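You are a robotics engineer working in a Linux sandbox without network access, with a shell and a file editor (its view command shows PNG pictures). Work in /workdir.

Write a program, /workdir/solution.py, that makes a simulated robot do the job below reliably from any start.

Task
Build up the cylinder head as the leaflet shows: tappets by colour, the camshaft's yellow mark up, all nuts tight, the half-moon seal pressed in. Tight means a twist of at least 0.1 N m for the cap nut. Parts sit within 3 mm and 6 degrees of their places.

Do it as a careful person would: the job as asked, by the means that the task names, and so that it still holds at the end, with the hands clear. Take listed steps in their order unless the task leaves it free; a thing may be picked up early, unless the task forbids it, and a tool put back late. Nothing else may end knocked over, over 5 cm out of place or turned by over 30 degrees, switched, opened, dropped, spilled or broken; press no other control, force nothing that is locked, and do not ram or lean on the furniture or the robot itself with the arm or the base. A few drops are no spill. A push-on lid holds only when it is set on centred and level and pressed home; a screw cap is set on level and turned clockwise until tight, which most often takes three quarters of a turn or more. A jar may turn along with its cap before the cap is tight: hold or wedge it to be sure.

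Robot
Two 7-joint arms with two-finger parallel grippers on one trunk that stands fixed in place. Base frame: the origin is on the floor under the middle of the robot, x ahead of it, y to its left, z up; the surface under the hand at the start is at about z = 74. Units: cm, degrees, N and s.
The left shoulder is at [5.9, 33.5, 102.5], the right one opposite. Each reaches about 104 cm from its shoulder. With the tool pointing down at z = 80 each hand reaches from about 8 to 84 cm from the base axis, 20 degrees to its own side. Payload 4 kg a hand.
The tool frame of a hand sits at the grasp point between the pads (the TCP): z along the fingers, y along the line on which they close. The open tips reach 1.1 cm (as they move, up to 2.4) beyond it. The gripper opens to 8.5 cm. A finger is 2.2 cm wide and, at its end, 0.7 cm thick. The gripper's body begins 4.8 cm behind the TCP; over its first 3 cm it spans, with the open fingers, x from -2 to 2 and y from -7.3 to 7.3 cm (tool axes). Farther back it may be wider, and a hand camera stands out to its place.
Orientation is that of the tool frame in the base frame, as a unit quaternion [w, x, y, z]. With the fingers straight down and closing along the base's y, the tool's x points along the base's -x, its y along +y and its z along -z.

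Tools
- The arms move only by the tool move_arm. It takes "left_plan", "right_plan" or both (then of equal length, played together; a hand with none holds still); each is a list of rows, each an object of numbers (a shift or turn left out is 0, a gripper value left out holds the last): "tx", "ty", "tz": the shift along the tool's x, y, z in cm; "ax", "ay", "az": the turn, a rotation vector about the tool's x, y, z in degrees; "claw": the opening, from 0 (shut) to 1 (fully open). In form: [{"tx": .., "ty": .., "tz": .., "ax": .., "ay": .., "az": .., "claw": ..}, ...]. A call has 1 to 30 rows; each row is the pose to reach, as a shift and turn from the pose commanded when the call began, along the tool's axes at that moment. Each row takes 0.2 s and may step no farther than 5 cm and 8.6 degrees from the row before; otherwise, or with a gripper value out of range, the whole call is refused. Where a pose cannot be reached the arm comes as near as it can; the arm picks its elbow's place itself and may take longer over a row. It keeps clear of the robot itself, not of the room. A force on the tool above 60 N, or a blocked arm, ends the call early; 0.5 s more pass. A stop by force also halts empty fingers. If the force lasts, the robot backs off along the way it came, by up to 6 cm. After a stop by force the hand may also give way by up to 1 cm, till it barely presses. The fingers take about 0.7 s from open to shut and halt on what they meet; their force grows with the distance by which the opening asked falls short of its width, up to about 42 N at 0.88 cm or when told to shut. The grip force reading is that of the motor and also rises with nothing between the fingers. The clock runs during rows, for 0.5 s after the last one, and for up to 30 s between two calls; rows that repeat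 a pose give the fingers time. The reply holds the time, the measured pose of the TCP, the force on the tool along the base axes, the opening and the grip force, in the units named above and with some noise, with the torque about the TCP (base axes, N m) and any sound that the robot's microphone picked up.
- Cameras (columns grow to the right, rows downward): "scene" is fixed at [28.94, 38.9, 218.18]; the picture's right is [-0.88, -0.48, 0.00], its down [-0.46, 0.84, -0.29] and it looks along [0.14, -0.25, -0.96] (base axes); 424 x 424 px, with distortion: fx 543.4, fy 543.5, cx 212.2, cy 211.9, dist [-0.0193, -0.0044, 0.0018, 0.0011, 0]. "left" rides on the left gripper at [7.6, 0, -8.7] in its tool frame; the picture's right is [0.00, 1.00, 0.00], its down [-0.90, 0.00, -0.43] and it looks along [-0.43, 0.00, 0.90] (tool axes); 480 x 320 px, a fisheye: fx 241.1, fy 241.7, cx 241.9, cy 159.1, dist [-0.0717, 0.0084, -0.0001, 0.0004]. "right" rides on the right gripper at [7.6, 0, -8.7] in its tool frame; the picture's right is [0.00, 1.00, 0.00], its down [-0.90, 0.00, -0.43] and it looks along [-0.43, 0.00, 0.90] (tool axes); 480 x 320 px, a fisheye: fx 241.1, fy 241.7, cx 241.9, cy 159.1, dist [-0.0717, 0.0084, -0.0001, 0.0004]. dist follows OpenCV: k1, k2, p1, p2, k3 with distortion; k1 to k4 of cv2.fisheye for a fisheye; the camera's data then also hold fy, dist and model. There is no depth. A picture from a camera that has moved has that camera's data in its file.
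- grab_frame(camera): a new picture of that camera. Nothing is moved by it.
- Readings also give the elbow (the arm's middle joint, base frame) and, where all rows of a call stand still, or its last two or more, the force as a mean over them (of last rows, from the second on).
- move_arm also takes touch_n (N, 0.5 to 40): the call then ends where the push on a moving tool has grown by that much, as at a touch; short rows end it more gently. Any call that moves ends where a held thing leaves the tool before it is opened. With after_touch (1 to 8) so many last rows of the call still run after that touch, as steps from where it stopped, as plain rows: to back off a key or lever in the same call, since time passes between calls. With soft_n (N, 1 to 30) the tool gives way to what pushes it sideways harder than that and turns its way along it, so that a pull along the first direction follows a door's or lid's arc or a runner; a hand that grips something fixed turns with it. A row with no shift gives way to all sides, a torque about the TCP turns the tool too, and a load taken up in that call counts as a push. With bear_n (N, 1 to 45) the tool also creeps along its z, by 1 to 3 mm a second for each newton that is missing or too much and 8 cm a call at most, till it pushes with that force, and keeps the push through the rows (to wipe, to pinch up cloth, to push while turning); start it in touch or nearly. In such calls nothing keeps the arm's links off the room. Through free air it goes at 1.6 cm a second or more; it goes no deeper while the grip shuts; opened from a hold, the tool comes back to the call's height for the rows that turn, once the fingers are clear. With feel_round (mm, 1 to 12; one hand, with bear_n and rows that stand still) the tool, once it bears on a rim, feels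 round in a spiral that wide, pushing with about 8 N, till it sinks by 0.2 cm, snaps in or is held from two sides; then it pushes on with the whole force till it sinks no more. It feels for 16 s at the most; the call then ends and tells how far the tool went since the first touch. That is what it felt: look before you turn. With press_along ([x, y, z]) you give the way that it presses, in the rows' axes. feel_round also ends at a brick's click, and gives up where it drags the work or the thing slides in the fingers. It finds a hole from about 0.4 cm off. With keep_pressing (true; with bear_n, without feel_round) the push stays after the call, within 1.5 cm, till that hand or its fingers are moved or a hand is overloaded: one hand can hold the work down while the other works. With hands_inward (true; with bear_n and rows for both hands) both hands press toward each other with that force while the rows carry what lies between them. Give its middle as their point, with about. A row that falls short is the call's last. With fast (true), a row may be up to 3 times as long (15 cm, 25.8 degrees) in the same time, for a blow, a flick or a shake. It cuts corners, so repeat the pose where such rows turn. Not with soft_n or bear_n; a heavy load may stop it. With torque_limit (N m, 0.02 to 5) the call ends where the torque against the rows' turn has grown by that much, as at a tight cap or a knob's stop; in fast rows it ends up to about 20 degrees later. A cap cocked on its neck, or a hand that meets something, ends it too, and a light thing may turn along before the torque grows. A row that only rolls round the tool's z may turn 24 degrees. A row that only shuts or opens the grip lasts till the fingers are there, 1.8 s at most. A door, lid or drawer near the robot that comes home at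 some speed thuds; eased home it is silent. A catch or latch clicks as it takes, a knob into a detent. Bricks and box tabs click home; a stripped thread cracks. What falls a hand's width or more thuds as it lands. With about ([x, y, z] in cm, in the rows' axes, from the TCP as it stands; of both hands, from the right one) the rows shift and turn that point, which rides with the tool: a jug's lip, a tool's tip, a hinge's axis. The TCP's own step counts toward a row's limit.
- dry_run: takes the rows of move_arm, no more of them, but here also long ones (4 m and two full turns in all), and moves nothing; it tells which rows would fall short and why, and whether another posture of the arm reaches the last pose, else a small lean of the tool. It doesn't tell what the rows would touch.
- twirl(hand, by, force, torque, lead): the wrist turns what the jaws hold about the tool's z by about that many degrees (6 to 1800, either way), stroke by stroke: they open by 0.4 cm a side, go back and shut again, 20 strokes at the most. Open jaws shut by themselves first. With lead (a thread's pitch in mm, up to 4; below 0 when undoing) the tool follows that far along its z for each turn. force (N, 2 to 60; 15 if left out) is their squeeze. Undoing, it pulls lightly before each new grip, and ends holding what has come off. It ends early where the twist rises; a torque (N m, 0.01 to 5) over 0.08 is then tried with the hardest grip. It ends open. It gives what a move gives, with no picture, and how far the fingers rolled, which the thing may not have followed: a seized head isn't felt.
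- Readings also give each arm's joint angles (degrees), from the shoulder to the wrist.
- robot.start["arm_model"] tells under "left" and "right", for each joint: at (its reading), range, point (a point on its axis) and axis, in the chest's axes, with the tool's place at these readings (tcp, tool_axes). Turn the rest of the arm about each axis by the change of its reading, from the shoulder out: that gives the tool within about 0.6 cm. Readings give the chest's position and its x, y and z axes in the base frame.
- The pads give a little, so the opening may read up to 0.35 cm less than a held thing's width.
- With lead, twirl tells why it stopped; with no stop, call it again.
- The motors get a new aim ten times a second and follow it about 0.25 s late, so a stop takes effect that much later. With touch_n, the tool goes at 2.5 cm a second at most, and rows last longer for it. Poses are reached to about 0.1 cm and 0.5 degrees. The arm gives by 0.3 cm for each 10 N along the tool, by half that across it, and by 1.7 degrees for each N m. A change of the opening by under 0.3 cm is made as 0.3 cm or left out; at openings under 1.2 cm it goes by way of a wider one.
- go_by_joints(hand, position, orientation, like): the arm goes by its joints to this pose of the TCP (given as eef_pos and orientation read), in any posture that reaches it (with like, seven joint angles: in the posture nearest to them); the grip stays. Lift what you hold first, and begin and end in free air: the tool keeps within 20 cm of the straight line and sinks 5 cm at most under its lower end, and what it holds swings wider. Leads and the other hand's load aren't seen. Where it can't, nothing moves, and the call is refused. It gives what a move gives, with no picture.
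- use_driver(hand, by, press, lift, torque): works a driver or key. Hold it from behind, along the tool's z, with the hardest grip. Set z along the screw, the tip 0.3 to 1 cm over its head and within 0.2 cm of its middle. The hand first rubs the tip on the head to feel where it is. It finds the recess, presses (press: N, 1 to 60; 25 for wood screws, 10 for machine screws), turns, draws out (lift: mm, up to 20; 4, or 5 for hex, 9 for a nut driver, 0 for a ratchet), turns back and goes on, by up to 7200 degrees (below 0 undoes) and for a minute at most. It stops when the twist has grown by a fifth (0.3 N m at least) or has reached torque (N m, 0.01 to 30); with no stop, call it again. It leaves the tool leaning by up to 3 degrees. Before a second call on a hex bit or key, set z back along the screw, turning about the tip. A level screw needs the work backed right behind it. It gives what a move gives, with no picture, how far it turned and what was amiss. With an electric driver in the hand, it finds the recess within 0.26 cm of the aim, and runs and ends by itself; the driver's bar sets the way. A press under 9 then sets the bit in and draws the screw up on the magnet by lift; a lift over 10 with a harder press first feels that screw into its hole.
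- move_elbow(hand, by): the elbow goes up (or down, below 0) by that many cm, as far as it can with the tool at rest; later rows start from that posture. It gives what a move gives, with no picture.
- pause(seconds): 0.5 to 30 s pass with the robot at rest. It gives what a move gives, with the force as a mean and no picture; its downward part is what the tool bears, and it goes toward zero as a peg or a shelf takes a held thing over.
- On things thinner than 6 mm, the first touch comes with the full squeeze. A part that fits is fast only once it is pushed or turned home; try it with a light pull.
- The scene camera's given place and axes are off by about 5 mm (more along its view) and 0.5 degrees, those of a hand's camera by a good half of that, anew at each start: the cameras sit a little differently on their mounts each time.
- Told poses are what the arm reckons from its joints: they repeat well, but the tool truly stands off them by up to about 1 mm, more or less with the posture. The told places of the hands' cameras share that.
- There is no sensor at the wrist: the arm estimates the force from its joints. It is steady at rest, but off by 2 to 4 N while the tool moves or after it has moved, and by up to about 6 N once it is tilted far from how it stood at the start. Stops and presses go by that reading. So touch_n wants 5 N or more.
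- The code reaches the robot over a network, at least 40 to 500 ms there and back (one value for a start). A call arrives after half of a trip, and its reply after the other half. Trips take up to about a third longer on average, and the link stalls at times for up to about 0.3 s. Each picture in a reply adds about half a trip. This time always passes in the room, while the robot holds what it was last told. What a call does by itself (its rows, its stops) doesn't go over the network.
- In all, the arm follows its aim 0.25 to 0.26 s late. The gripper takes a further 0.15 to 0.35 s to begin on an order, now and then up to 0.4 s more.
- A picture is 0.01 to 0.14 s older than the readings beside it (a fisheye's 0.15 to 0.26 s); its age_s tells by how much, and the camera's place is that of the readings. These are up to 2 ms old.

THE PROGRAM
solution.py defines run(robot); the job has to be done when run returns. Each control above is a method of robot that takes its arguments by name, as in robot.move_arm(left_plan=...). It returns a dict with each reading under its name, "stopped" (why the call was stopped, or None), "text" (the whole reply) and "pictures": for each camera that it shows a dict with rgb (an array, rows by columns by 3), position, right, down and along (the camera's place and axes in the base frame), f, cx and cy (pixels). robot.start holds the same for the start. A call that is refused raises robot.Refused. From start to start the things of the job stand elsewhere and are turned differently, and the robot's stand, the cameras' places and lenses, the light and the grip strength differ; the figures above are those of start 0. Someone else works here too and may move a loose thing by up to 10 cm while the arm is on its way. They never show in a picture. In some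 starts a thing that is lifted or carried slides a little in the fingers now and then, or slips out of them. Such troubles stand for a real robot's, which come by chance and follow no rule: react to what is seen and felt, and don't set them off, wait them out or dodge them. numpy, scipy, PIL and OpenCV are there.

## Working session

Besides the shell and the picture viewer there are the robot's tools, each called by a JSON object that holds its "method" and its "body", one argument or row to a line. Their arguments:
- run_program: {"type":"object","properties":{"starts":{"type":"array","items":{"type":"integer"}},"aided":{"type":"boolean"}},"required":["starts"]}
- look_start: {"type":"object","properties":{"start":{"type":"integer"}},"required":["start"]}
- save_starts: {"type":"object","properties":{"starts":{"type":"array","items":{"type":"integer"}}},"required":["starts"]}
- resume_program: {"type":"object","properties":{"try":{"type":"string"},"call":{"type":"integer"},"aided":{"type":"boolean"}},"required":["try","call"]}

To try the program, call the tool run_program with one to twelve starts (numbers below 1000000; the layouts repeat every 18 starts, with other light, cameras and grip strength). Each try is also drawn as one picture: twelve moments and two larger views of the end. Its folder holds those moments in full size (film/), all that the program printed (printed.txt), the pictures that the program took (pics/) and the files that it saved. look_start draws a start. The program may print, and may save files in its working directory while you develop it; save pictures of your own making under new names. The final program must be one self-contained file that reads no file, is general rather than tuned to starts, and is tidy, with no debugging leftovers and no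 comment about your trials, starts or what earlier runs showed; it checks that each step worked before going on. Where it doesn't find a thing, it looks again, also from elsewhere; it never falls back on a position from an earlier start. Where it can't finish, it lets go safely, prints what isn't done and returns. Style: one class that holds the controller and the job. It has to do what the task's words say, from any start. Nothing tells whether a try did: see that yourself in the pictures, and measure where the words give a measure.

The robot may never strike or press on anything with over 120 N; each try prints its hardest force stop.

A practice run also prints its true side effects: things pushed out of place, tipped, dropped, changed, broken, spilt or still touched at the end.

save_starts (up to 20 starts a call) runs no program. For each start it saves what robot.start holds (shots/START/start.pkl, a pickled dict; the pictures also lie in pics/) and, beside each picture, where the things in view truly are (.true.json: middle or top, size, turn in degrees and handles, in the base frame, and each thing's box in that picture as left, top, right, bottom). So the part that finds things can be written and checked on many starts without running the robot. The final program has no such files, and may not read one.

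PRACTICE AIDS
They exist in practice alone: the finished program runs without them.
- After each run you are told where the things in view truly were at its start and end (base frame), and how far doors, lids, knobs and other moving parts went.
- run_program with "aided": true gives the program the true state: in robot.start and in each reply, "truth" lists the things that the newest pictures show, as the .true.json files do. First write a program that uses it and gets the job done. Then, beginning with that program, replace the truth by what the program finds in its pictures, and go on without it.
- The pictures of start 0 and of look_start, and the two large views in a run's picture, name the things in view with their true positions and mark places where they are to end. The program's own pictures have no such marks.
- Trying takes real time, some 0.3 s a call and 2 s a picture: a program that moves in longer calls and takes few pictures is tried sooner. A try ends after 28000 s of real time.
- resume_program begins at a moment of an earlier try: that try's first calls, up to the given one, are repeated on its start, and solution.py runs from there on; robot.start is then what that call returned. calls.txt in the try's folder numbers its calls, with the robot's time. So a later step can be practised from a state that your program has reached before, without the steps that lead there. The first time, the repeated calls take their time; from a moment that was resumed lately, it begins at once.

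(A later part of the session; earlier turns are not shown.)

{"method": "run_program", "body": {
  "starts": [5,6,7,9,11,12,14,15,16,17]
}}

```text
start 5: the program ran to its end; ended at 1890 s after 1102 calls; force stops 0; side effects: none; picture: runs/017_start5/film.png
truly, at the start (base frame, cm): inlet tappet middle [80.3, 10.6, 75.3], turned -139.0 degrees; exhaust tappet middle [61.3, 33.9, 76.1], turned -104.0 degrees; inlet tappet middle [58.6, 23.2, 76.1], turned -104.0 degrees; exhaust tappet middle [83.5, 24.0, 75.3], turned -98.0 degrees; inlet tappet middle [69.3, 5.2, 75.3], turned -104.0 degrees; exhaust tappet middle [59.9, 28.6, 76.1], turned -104.0 degrees; camshaft middle [40.2, 2.3, 77.4], turned -104.0 degrees; bearing cap middle [27.6, -41.6, 75.0], turned -153.0 degrees; bearing cap middle [36.6, -51.8, 75.0], turned -61.0 degrees; bearing cap middle [54.3, -37.9, 75.0], turned -62.0 degrees; cap nut middle [52.0, -25.0, 74.7], turned -43.0 degrees; cap nut middle [51.7, -21.0, 74.7], turned -21.0 degrees; cap nut middle [37.6, -28.0, 74.7], turned 67.0 degrees; cap nut middle [33.1, -20.9, 74.7], turned 173.0 degrees; cap nut middle [61.4, -30.6, 74.7], turned 79.0 degrees; cap nut middle [47.5, -26.5, 74.7], turned -109.0 degrees
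truly, at the end (base frame, cm): inlet tappet middle [55.8, -1.2, 81.4], turned 163.0 degrees; exhaust tappet middle [56.7, 2.3, 81.4], turned 174.0 degrees; camshaft middle [55.7, -1.5, 84.2], turned -104.0 degrees; bearing cap middle [57.4, 4.8, 85.2], turned -104.0 degrees; bearing cap middle [53.0, -12.3, 85.2], turned 76.0 degrees; bearing cap middle [55.2, -3.7, 85.2], turned 76.0 degrees; cap nut middle [57.0, -46.2, 74.8], turned 140.0 degrees; cap nut middle [59.7, 4.2, 87.6], turned -55.0 degrees; cap nut middle [50.6, -11.7, 87.6], turned 55.0 degrees; cap nut middle [54.9, 5.4, 87.6], turned 128.0 degrees; cap nut middle [55.5, -12.9, 87.6], turned -8.0 degrees; cap nut middle [52.7, -3.1, 87.6], turned -117.0 degrees; half-moon seal middle [51.5, -18.3, 83.9], turned 76.0 degrees
, in play
    self.reading = self.robot.move_arm(**{hand + "_plan": rows}, **options)
                   ~~~~~~~~~~~~~~~~~~~^^^^^^^^^^^^^^^^^^^^^^^^^^^^^^^^^^^^^
  File "solution.py", line 1781, in call
    if time.time() - s.t0 > BUDGET + 1500 * (TWIRL > 500): raise TimeoutError('budget')
                                                           ^^^^^^^^^^^^^^^^^^^^^^^^^^^^
TimeoutError: budget

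start 6: the program ran to its end; ended at 1234 s after 814 calls; force stops 0; side effects: none; picture: runs/017_start6/film.png
truly, at the start (base frame, cm): inlet tappet middle [52.8, 24.3, 76.1], turned -85.0 degrees; exhaust tappet middle [35.6, 24.1, 75.3], turned -86.0 degrees; inlet tappet middle [47.0, 18.2, 76.1], turned -85.0 degrees; exhaust tappet middle [52.3, 29.8, 76.1], turned -85.0 degrees; inlet tappet middle [40.8, 13.2, 75.3], turned -110.0 degrees; exhaust tappet middle [46.5, 23.7, 76.1], turned -85.0 degrees; camshaft middle [36.5, -7.6, 77.4], turned -85.0 degrees; bearing cap middle [69.1, -38.9, 75.0], turned 89.0 degrees; bearing cap middle [66.0, -31.6, 75.0], turned -174.0 degrees; bearing cap middle [63.9, -21.7, 75.0], turned -4.0 degrees; cap nut middle [56.1, -26.6, 74.7], turned -90.0 degrees; cap nut middle [52.1, -29.7, 74.7], turned 131.0 degrees; cap nut middle [56.3, -31.2, 74.7], turned -63.0 degrees; cap nut middle [43.9, -33.3, 74.7], turned -50.0 degrees; cap nut middle [47.3, -41.0, 74.7], turned 78.0 degrees; cap nut middle [49.8, -34.5, 74.7], turned 171.0 degrees
truly, at the end (base frame, cm): inlet tappet middle [52.3, -5.8, 81.4], turned -162.0 degrees; exhaust tappet middle [52.9, -11.0, 81.4], turned -152.0 degrees; inlet tappet middle [51.6, 3.0, 81.4], turned -147.0 degrees; exhaust tappet middle [52.0, -2.2, 81.4], turned -168.0 degrees; inlet tappet middle [53.2, -14.5, 81.4], turned -162.0 degrees; exhaust tappet middle [53.6, -19.7, 81.4], turned -77.0 degrees; camshaft middle [52.4, -6.2, 84.2], turned -85.0 degrees; bearing cap middle [52.6, -8.4, 85.2], turned -85.0 degrees; bearing cap middle [53.5, -17.1, 85.2], turned -85.0 degrees; bearing cap middle [51.8, 0.5, 85.2], turned 95.0 degrees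; cap nut middle [54.3, 0.6, 87.6], turned -175.0 degrees; cap nut middle [49.3, 0.2, 87.6], turned -173.0 degrees; cap nut middle [55.1, -8.1, 87.6], turned -63.0 degrees; cap nut middle [50.1, -8.6, 87.6], turned -61.0 degrees; cap nut middle [50.9, -17.4, 87.6], turned 49.0 degrees; cap nut middle [55.9, -16.9, 87.6], turned 107.0 degrees

start 7: the program ran to its end; ended at 789 s after 551 calls; force stops 0; side effects: none; picture: runs/017_start7/film.png
truly, at the start (base frame, cm): inlet tappet middle [49.3, 41.8, 76.1], turned -87.0 degrees; exhaust tappet middle [32.1, 50.5, 75.3], turned -92.0 degrees; inlet tappet middle [43.2, 35.9, 76.1], turned -87.0 degrees; exhaust tappet middle [55.3, 54.2, 75.3], turned 118.0 degrees; inlet tappet middle [49.6, 36.3, 76.1], turned -87.0 degrees; exhaust tappet middle [42.9, 41.7, 76.1], turned -89.0 degrees; camshaft middle [31.6, 10.5, 77.4], turned -87.0 degrees; bearing cap middle [71.5, -25.6, 75.0], turned -104.0 degrees; bearing cap middle [66.2, -7.7, 75.0], turned -155.0 degrees; bearing cap middle [31.9, -18.7, 75.0], turned 156.0 degrees; cap nut middle [35.4, -11.9, 74.7], turned -25.0 degrees; cap nut middle [46.9, -9.6, 74.7], turned -64.0 degrees; cap nut middle [48.2, -16.5, 74.7], turned 115.0 degrees; cap nut middle [51.5, -22.6, 74.7], turned -100.0 degrees; cap nut middle [43.6, -21.9, 74.7], turned -97.0 degrees; cap nut middle [36.5, -26.9, 74.7], turned 132.0 degrees
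truly, at the end (base frame, cm): inlet tappet middle [47.1, 20.5, 81.4], turned 170.0 degrees; exhaust tappet middle [47.4, 15.3, 81.4], turned 148.0 degrees; inlet tappet middle [48.0, 3.0, 81.4], turned 178.0 degrees; inlet tappet middle [47.5, 11.7, 81.4], turned -179.0 degrees; camshaft middle [47.6, 11.4, 84.2], turned -87.0 degrees; bearing cap middle [48.1, 0.4, 85.2], turned -87.0 degrees; bearing cap middle [47.7, 9.2, 85.2], turned -87.0 degrees; bearing cap middle [47.2, 17.9, 85.2], turned -87.0 degrees; cap nut middle [44.8, 17.8, 87.6], turned -37.0 degrees; cap nut middle [50.2, 9.3, 87.6], turned -105.0 degrees; cap nut middle [50.6, 0.5, 87.6], turned -113.0 degrees; cap nut middle [45.2, 9.0, 87.6], turned 77.0 degrees; half-moon seal middle [48.5, -6.4, 83.2], turned 92.0 degrees

start 9: the program ran to its end; ended at 1005 s after 616 calls; force stops 0; side effects: none; picture: runs/017_start9/film.png
truly, at the start (base frame, cm): inlet tappet middle [64.7, 16.8, 76.1], turned -100.0 degrees; exhaust tappet middle [49.6, 22.6, 75.3], turned 104.0 degrees; inlet tappet middle [57.4, 12.5, 76.1], turned -100.0 degrees; exhaust tappet middle [65.7, 22.2, 76.1], turned -100.0 degrees; inlet tappet middle [63.7, 11.4, 76.1], turned -100.0 degrees; exhaust tappet middle [58.5, 18.0, 76.1], turned -104.0 degrees; camshaft middle [40.5, -9.6, 77.4], turned -100.0 degrees; bearing cap middle [67.9, -24.8, 75.0], turned 163.0 degrees; bearing cap middle [38.4, -39.5, 75.0], turned 84.0 degrees; bearing cap middle [63.0, -42.4, 75.0], turned 11.0 degrees; cap nut middle [55.2, -33.3, 74.7], turned -69.0 degrees; cap nut middle [45.7, -31.8, 74.7], turned 1.0 degrees; cap nut middle [42.3, -35.9, 74.7], turned 88.0 degrees; cap nut middle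 [50.9, -36.7, 74.7], turned -31.0 degrees; cap nut middle [49.3, -41.8, 74.7], turned -102.0 degrees; cap nut middle [45.3, -42.7, 74.7], turned 152.0 degrees
truly, at the end (base frame, cm): inlet tappet middle [57.8, -3.4, 81.4], turned 169.0 degrees; exhaust tappet middle [53.8, -25.8, 81.4], turned 128.0 degrees; inlet tappet middle [54.7, -20.7, 81.4], turned -62.0 degrees; exhaust tappet middle [56.9, -8.5, 81.4], turned 131.0 degrees; inlet tappet middle [56.3, -12.0, 81.4], turned -134.0 degrees; exhaust tappet middle [55.4, -17.1, 81.4], turned -72.0 degrees; camshaft middle [56.2, -12.5, 84.2], turned -100.0 degrees; bearing cap middle [55.8, -14.6, 85.2], turned -100.0 degrees; bearing cap middle [57.3, -5.9, 85.2], turned -100.0 degrees; bearing cap middle [54.3, -23.2, 85.2], turned 80.0 degrees; cap nut middle [59.8, -6.4, 87.6], turned -3.0 degrees; cap nut middle [54.9, -5.5, 87.6], turned 0.0 degrees; cap nut middle [58.3, -15.0, 87.6], turned 49.0 degrees; cap nut middle [53.4, -14.2, 87.6], turned 53.0 degrees; cap nut middle [56.7, -23.7, 87.6], turned -139.0 degrees; cap nut middle [51.8, -22.8, 87.6], turned 103.0 degrees

start 11: the program ran to its end; ended at 1061 s after 649 calls; force stops 0; side effects: none; picture: runs/017_start11/film.png
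truly, at the start (base frame, cm): inlet tappet middle [68.1, 14.0, 76.1], turned -98.0 degrees; exhaust tappet middle [44.1, 18.4, 75.3], turned -165.0 degrees; inlet tappet middle [51.4, 0.9, 75.3], turned -58.0 degrees; exhaust tappet middle [68.9, 19.4, 76.1], turned -98.0 degrees; inlet tappet middle [83.9, -2.8, 75.3], turned 32.0 degrees; exhaust tappet middle [61.8, 14.6, 76.1], turned -96.0 degrees; camshaft middle [38.9, -23.6, 75.9], turned -89.0 degrees; bearing cap middle [69.6, -16.0, 75.0], turned -4.0 degrees; bearing cap middle [37.5, -48.3, 75.0], turned 4.0 degrees; bearing cap middle [58.6, -63.4, 75.0], turned 153.0 degrees; cap nut middle [64.9, -37.5, 74.7], turned 78.0 degrees; cap nut middle [57.4, -38.2, 74.7], turned -51.0 degrees; cap nut middle [50.7, -40.6, 74.7], turned -1.0 degrees; cap nut middle [61.4, -43.1, 74.7], turned -83.0 degrees; cap nut middle [50.2, -48.7, 74.7], turned 71.0 degrees; cap nut middle [45.4, -53.5, 74.7], turned 104.0 degrees
truly, at the end (base frame, cm): inlet tappet middle [60.7, -15.2, 81.4], turned -67.0 degrees; exhaust tappet middle [58.7, -29.0, 81.4], turned -139.0 degrees; inlet tappet middle [59.5, -23.9, 81.4], turned 13.0 degrees; exhaust tappet middle [61.2, -11.6, 81.4], turned -73.0 degrees; inlet tappet middle [62.0, -6.5, 81.4], turned -172.0 degrees; camshaft middle [60.7, -15.6, 84.2], turned -98.0 degrees; bearing cap middle [61.6, -9.0, 85.2], turned 82.0 degrees; bearing cap middle [60.4, -17.8, 85.2], turned 82.0 degrees; bearing cap middle [59.1, -26.5, 85.2], turned -98.0 degrees; cap nut middle [59.1, -8.7, 87.6], turned 115.0 degrees; cap nut middle [64.1, -9.4, 87.6], turned -7.0 degrees; cap nut middle [56.6, -26.1, 87.6], turned -81.0 degrees; cap nut middle [62.8, -18.1, 87.6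], turned -135.0 degrees; cap nut middle [61.6, -26.8, 87.6], turned 37.0 degrees; cap nut middle [57.9, -17.4, 87.6], turned 107.0 degrees; half-moon seal middle [58.1, -33.2, 83.2], turned 81.0 degrees

start 12: the program ran to its end; ended at 1344 s after 941 calls; force stops 0; side effects: none; picture: runs/017_start12/film.png
truly, at the start (base frame, cm): inlet tappet middle [67.2, 32.7, 75.3], turned -40.0 degrees; exhaust tappet middle [47.7, 40.2, 76.1], turned -95.0 degrees; inlet tappet middle [53.3, 20.7, 75.3], turned 17.0 degrees; exhaust tappet middle [54.0, 39.7, 76.1], turned -95.0 degrees; inlet tappet middle [64.3, 13.9, 75.3], turned 45.0 degrees; exhaust tappet middle [47.2, 34.7, 76.1], turned -95.0 degrees; camshaft middle [25.8, 7.7, 75.9], turned -92.0 degrees; bearing cap middle [58.4, -3.6, 75.0], turned 173.0 degrees; bearing cap middle [27.4, -33.9, 75.0], turned 62.0 degrees; bearing cap middle [30.8, -14.9, 75.0], turned 61.0 degrees; cap nut middle [46.8, -19.0, 74.7], turned -143.0 degrees; cap nut middle [51.9, -18.9, 74.7], turned -146.0 degrees; cap nut middle [43.7, -26.8, 74.7], turned -20.0 degrees; cap nut middle [41.0, -21.3, 74.7], turned 180.0 degrees; cap nut middle [41.1, -17.7, 74.7], turned 178.0 degrees; cap nut middle [24.7, -22.2, 74.7], turned 147.0 degrees
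truly, at the end (base frame, cm): inlet tappet middle [47.3, -4.1, 81.4], turned -129.0 degrees; exhaust tappet middle [48.3, 8.3, 81.4], turned 162.0 degrees; inlet tappet middle [48.7, 13.4, 81.4], turned -155.0 degrees; exhaust tappet middle [46.9, -9.3, 81.4], turned 168.0 degrees; inlet tappet middle [48.0, 4.7, 81.4], turned -24.0 degrees; exhaust tappet middle [47.6, -0.5, 81.4], turned 170.0 degrees; camshaft middle [25.8, 7.7, 75.9], turned -92.0 degrees; bearing cap middle [47.8, 2.1, 85.2], turned -95.0 degrees; bearing cap middle [48.5, 10.8, 85.2], turned 85.0 degrees; bearing cap middle [47.2, -6.7, 85.2], turned 85.0 degrees; cap nut middle [50.3, 1.9, 87.6], turned 129.0 degrees; cap nut middle [45.3, 2.3, 87.6], turned -107.0 degrees; cap nut middle [44.6, -6.5, 87.6], turned -55.0 degrees; cap nut middle [49.6, -6.9, 87.6], turned -118.0 degrees; cap nut middle [46.0, 11.0, 87.6], turned -102.0 degrees; cap nut middle [51.0, 10.6, 87.6], turned -165.0 degrees
Not done: camshaft (no grip was found for the camshaft).

start 14: the program ran to its end; ended at 1094 s after 723 calls; force stops 0; side effects: none; picture: runs/017_start14/film.png
truly, at the start (base frame, cm): inlet tappet middle [52.9, 21.8, 76.1], turned -78.0 degrees; exhaust tappet middle [45.5, 25.9, 76.1], turned -78.0 degrees; inlet tappet middle [54.6, 7.2, 75.3], turned -145.0 degrees; exhaust tappet middle [58.8, 30.8, 75.3], turned -177.0 degrees; inlet tappet middle [62.9, 14.7, 75.3], turned -45.0 degrees; exhaust tappet middle [46.6, 20.5, 76.1], turned -78.0 degrees; camshaft middle [40.4, -11.8, 77.4], turned -78.0 degrees; bearing cap middle [57.6, -60.0, 75.0], turned -32.0 degrees; bearing cap middle [79.5, -41.4, 75.0], turned 113.0 degrees; bearing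 cap middle [68.1, -6.6, 75.0], turned 13.0 degrees; cap nut middle [45.2, -32.0, 74.7], turned 47.0 degrees; cap nut middle [49.0, -35.5, 74.7], turned -20.0 degrees; cap nut middle [56.4, -40.9, 74.7], turned 56.0 degrees; cap nut middle [71.6, -37.6, 74.7], turned 129.0 degrees; cap nut middle [64.8, -42.2, 74.7], turned 18.0 degrees; half-moon seal middle [62.1, -50.9, 75.9], turned -78.0 degrees
truly, at the end (base frame, cm): inlet tappet middle [57.8, -16.7, 81.4], turned -48.0 degrees; exhaust tappet middle [55.2, -4.5, 81.4], turned -147.0 degrees; inlet tappet middle [54.1, 0.5, 81.4], turned 133.0 degrees; exhaust tappet middle [57.1, -13.2, 81.4], turned -155.0 degrees; inlet tappet middle [56.0, -8.1, 81.4], turned -100.0 degrees; exhaust tappet middle [58.9, -21.8, 81.4], turned -26.0 degrees; camshaft middle [56.1, -8.5, 84.2], turned -78.0 degrees; bearing cap middle [58.4, -19.3, 85.2], turned 102.0 degrees; bearing cap middle [56.6, -10.6, 85.2], turned -78.0 degrees; bearing cap middle [54.6, -2.0, 85.2], turned 102.0 degrees; cap nut middle [57.1, -1.5, 87.6], turned -178.0 degrees; cap nut middle [52.2, -2.6, 87.6], turned 64.0 degrees; cap nut middle [59.0, -10.1, 87.6], turned -66.0 degrees; cap nut middle [55.9, -19.8, 87.6], turned 45.0 degrees; cap nut middle [60.8, -18.7, 87.6], turned 105.0 degrees; cap nut middle [54.1, -11.2, 87.6], turned -5.0 degrees

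start 15: the program ran to its end; ended at 2084 s after 1122 calls; force stops 0; side effects: none; picture: runs/017_start15/film.png
truly, at the start (base frame, cm): inlet tappet middle [62.4, 48.1, 75.3], turned -96.0 degrees; exhaust tappet middle [41.6, 49.0, 76.1], turned -77.0 degrees; inlet tappet middle [39.9, 27.7, 75.3], turned -124.0 degrees; exhaust tappet middle [67.7, 52.3, 75.3], turned -24.0 degrees; inlet tappet middle [58.1, 31.4, 75.3], turned -161.0 degrees; exhaust tappet middle [42.8, 43.6, 76.1], turned -77.0 degrees; camshaft middle [37.0, 11.2, 77.4], turned -77.0 degrees; bearing cap middle [52.7, -22.2, 75.0], turned 166.0 degrees; bearing cap middle [60.2, -32.8, 75.0], turned 106.0 degrees; bearing cap middle [79.8, -17.5, 75.0], turned 126.0 degrees; cap nut middle [63.4, -10.7, 74.7], turned 63.0 degrees; cap nut middle [56.5, -8.7, 74.7], turned -179.0 degrees; cap nut middle [37.8, -11.5, 74.7], turned -175.0 degrees; cap nut middle [57.5, -18.8, 74.7], turned -98.0 degrees; cap nut middle [68.4, -19.3, 74.7], turned 56.0 degrees; cap nut middle [55.9, -13.0, 74.7], turned 153.0 degrees
truly, at the end (base frame, cm): inlet tappet middle [54.5, 6.6, 81.4], turned 149.0 degrees; camshaft middle [52.6, 14.7, 84.2], turned -77.0 degrees; bearing cap middle [52.7, -22.2, 75.0], turned 166.0 degrees; bearing cap middle [51.1, 21.2, 85.2], turned 103.0 degrees; bearing cap middle [79.8, -17.5, 75.0], turned 126.0 degrees; cap nut middle [63.4, -10.7, 74.7], turned 63.0 degrees; cap nut middle [56.5, -8.7, 74.7], turned -179.0 degrees; cap nut middle [37.8, -11.5, 74.7], turned -175.0 degrees; cap nut middle [57.5, -18.8, 74.7], turned -98.0 degrees; cap nut middle [68.4, -19.3, 74.7], turned 56.0 degrees; cap nut middle [55.9,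 -13.0, 74.7], turned 153.0 degrees; half-moon seal middle [59.2, -27.5, 75.9], turned -77.0 degrees
, in play
    self.reading = self.robot.move_arm(**{hand + "_plan": rows}, **options)
                   ~~~~~~~~~~~~~~~~~~~^^^^^^^^^^^^^^^^^^^^^^^^^^^^^^^^^^^^^
  File "solution.py", line 1781, in call
    if time.time() - s.t0 > BUDGET + 1500 * (TWIRL > 500): raise TimeoutError('budget')
                                                           ^^^^^^^^^^^^^^^^^^^^^^^^^^^^
TimeoutError: budget

start 16: the program ran to its end; ended at 1176 s after 717 calls; force stops 1, the hardest at 123 N; side effects: none; picture: runs/017_start16/film.png
truly, at the start (base frame, cm): inlet tappet middle [69.1, 21.4, 75.3], turned -128.0 degrees; exhaust tappet middle [52.6, 34.6, 76.1], turned -82.0 degrees; inlet tappet middle [52.2, 23.9, 76.1], turned -92.0 degrees; exhaust tappet middle [66.1, 36.5, 75.3], turned 63.0 degrees; inlet tappet middle [52.4, 14.8, 75.3], turned 170.0 degrees; exhaust tappet middle [58.4, 29.2, 76.1], turned -93.0 degrees; camshaft middle [38.7, -0.6, 77.4], turned -92.0 degrees; bearing cap middle [71.7, -28.9, 75.0], turned 133.0 degrees; bearing cap middle [37.2, -25.8, 75.0], turned 179.0 degrees; bearing cap middle [67.1, -18.0, 75.0], turned -113.0 degrees; cap nut middle [44.3, -9.4, 74.7], turned 68.0 degrees; cap nut middle [46.5, -19.0, 74.7], turned 154.0 degrees; cap nut middle [53.9, -25.0, 74.7], turned -137.0 degrees; cap nut middle [46.0, -35.0, 74.7], turned 135.0 degrees; cap nut middle [49.0, -28.3, 74.7], turned -20.0 degrees; cap nut middle [31.7, -36.3, 74.7], turned 78.0 degrees
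truly, at the end (base frame, cm): camshaft middle [54.7, -1.0, 84.2], turned -92.0 degrees; bearing cap middle [54.6, -3.3, 85.2], turned -92.0 degrees; bearing cap middle [54.8, 5.6, 85.2], turned 89.0 degrees; cap nut middle [57.3, 5.5, 87.6], turned -53.0 degrees; cap nut middle [52.3, 5.7, 87.6], turned 130.0 degrees; cap nut middle [52.1, -3.1, 87.6], turned -57.0 degrees; cap nut middle [57.1, -3.3, 87.6], turned 61.0 degrees; half-moon seal middle [54.0, -18.8, 83.2], turned -92.0 degrees
Not done: half-moon seal (the half-moon seal can't be gripped where it lies).

start 17: the program ran to its end; ended at 2156 s after 1192 calls; force stops 0; side effects: none; picture: runs/017_start17/film.png
truly, at the start (base frame, cm): inlet tappet middle [71.4, 31.8, 76.1], turned -99.0 degrees; exhaust tappet middle [58.1, 36.6, 75.3], turned 76.0 degrees; inlet tappet middle [64.2, 27.3, 76.1], turned -99.0 degrees; exhaust tappet middle [70.5, 47.0, 75.3], turned 23.0 degrees; inlet tappet middle [77.2, 17.8, 75.3], turned 104.0 degrees; exhaust tappet middle [65.1, 33.0, 76.1], turned -94.0 degrees; camshaft middle [47.6, 4.9, 77.4], turned -99.0 degrees; bearing cap middle [76.3, -5.0, 75.0], turned 64.0 degrees; bearing cap middle [68.0, -19.5, 75.0], turned -124.0 degrees; bearing cap middle [74.3, -32.1, 75.0], turned -125.0 degrees; cap nut middle [54.0, -20.7, 74.7], turned -123.0 degrees; cap nut middle [48.7, -16.8, 74.7], turned 133.0 degrees; cap nut middle [60.7, -20.8, 74.7], turned -111.0 degrees; cap nut middle [38.5, -16.7, 74.7], turned -133.0 degrees; cap nut middle [62.8, -29.8, 74.7], turned 41.0 degrees; cap nut middle [40.8, -24.3, 74.7], turned -13.0 degrees
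truly, at the end (base frame, cm): inlet tappet middle [41.4, -23.6, 75.3], turned 36.0 degrees; exhaust tappet middle [64.0, 6.3, 81.4], turned -38.0 degrees; inlet tappet middle [62.1, -6.0, 81.4], turned -85.0 degrees; exhaust tappet middle [61.3, -11.1, 81.4], turned 21.0 degrees; exhaust tappet middle [65.1, 33.0, 76.1], turned -94.0 degrees; camshaft middle [47.6, 4.9, 77.4], turned -99.0 degrees; bearing cap middle [76.3, -5.0, 75.0], turned 64.0 degrees; bearing cap middle [68.0, -19.5, 75.0], turned -124.0 degrees; bearing cap middle [74.3, -32.1, 75.0], turned -125.0 degrees; cap nut middle [54.0, -20.7, 74.7], turned -123.0 degrees; cap nut middle [48.7, -16.8, 74.7], turned 133.0 degrees; cap nut middle [60.7, -20.8, 74.7], turned -111.0 degrees; cap nut middle [38.5, -16.7, 74.7], turned -133.0 degrees; cap nut middle [62.8, -29.8, 74.7], turned 41.0 degrees; cap nut middle [36.1, -27.3, 74.8], turned -93.0 degrees; half-moon seal middle [68.4, -40.9, 74.9], turned 173.0 degrees
, in play
    self.reading = self.robot.move_arm(**{hand + "_plan": rows}, **options)
                   ~~~~~~~~~~~~~~~~~~~^^^^^^^^^^^^^^^^^^^^^^^^^^^^^^^^^^^^^
  File "solution.py", line 1781, in call
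    if time.time() - s.t0 > BUDGET + 1500 * (TWIRL > 500): raise TimeoutError('budget')
                                                           ^^^^^^^^^^^^^^^^^^^^^^^^^^^^
TimeoutError: budget
```

```bash
cd /workdir; ls; wc -l p*.py dev.py; cat build.sh brief.sh dl.sh lg.sh
```

```text
brief.sh
build.sh
cases
cases.py
cv.py
dev.py
dl.sh
ed.py
ev.py
geo.py
lg.sh
lib.py
mont.py
mp.py
old
p1_geom.py
p2_vision.py
p2b_parts.py
p2c_shaft.py
p2d_bench.py
p2e_search.py
p3_robot.py
p4_work.py
pics
rings.py
runs
shots
solution.py
start0
t1.py
t2.py
t3.py
t4.py
t5.py
t6.py
t7.py
t8.py
tapeio.py
tp.py
truth.py
v
x_drop.py
x_topple.py
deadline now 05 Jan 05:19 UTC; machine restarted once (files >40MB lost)
run 014: twirl does 900deg/call (72 s), tight after ~2150; stop ok at torque .15; fingers roll over hex at ~.25 (no loosening). tapes now chunked (tapeio.load). ed.py: Ed(path).rep/.sub edit helper
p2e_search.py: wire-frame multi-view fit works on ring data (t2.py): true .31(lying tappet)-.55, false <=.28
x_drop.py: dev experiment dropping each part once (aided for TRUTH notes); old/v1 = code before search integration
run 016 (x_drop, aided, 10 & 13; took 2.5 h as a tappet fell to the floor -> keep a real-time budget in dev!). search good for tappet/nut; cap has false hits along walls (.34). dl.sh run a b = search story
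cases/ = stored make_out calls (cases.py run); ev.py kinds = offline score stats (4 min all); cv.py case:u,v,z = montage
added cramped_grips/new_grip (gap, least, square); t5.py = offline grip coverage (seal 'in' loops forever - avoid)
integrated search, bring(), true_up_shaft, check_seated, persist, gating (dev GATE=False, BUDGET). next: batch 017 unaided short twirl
  246 p1_geom.py
  135 p2_vision.py
  142 p2b_parts.py
   75 p2c_shaft.py
  177 p2d_bench.py
  162 p2e_search.py
  480 p3_robot.py
  343 p4_work.py
   73 dev.py
 1833 total
#!/bin/bash
# build.sh TWIRL [tape upto]     (MAIN=file.py : dev experiment defining main(j))
cd /workdir
cat p1_geom.py p2_vision.py p2b_parts.py p2c_shaft.py p2d_bench.py $(ls p2e*.py 2>/dev/null) p3_robot.py p4_work.py dev.py $MAIN > solution.py
echo "TWIRL = ${1:-1200}" >> solution.py
M=None; [ -n "$MAIN" ] && M=main
if [ -n "$2" ]; then echo "def run(robot): dev_run(robot, load_tape('$2'), $3, main=$M)" >> solution.py
else echo "def run(robot): dev_run(robot, main=$M)" >> solution.py; fi
python3 -c "import ast;ast.parse(open('solution.py').read())"
#!/bin/bash
# brief.sh NNN : the notable lines of a batch
for d in /workdir/runs/$1_start*; do echo "== $(basename $d) $(tail -1 $d/log.txt) relays $(grep -c choose_spot $d/log.txt)"
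grep -e MISHAP -e HOLD -e blocked -e '!! call' -e Error -e Trouble -e ' mark ' -e 'seal touch' -e NOTE $d/log.txt | sed -e 's/   */ /' | cut -c1-${2:-170} | head -${3:-14}; done
#!/bin/bash
# dl.sh run from to : drop/search story
grep -e MISHAP -e 'NOTE' -e 'made out' -e TRUTH -e Error -e blocked /workdir/runs/$1/log.txt | grep -v 'dropped$' | python3 -c "
import sys,re
for l in sys.stdin:
    l=re.sub(r'(yaw|roll|pitch)=(-?\d+)\.?\d*',lambda m:m[1][0]+m[2],l.strip()); l=l.replace('score=0','s').replace('MISHAP','M').replace('made out','mo').replace('NOTE ','')
    l=re.sub(r'(\d\d+\.\d)\d',r'\1',l); l=re.sub(r'\{(red|blue|cap|nut|seal) ','{',l); l=re.sub(r'mo \[(\d+)\.\d+,(-?\d+).*?\]',r'mo \1,\2',l); print(l[:${4:-150}])" | sed -n "${2:-1},${3:-60}p"
#!/bin/bash
# lg.sh run from to
grep -v -e ' dots ' -e '\] pick .*-> None' /workdir/runs/$1/log.txt | sed -e 's/ score=[0-9.-]*//g' -e 's/ yaw=/ y/g' -e 's/   */  /' | sed -n "${2:-1},${3:-9999}p" | cut -c1-${4:-200}
```

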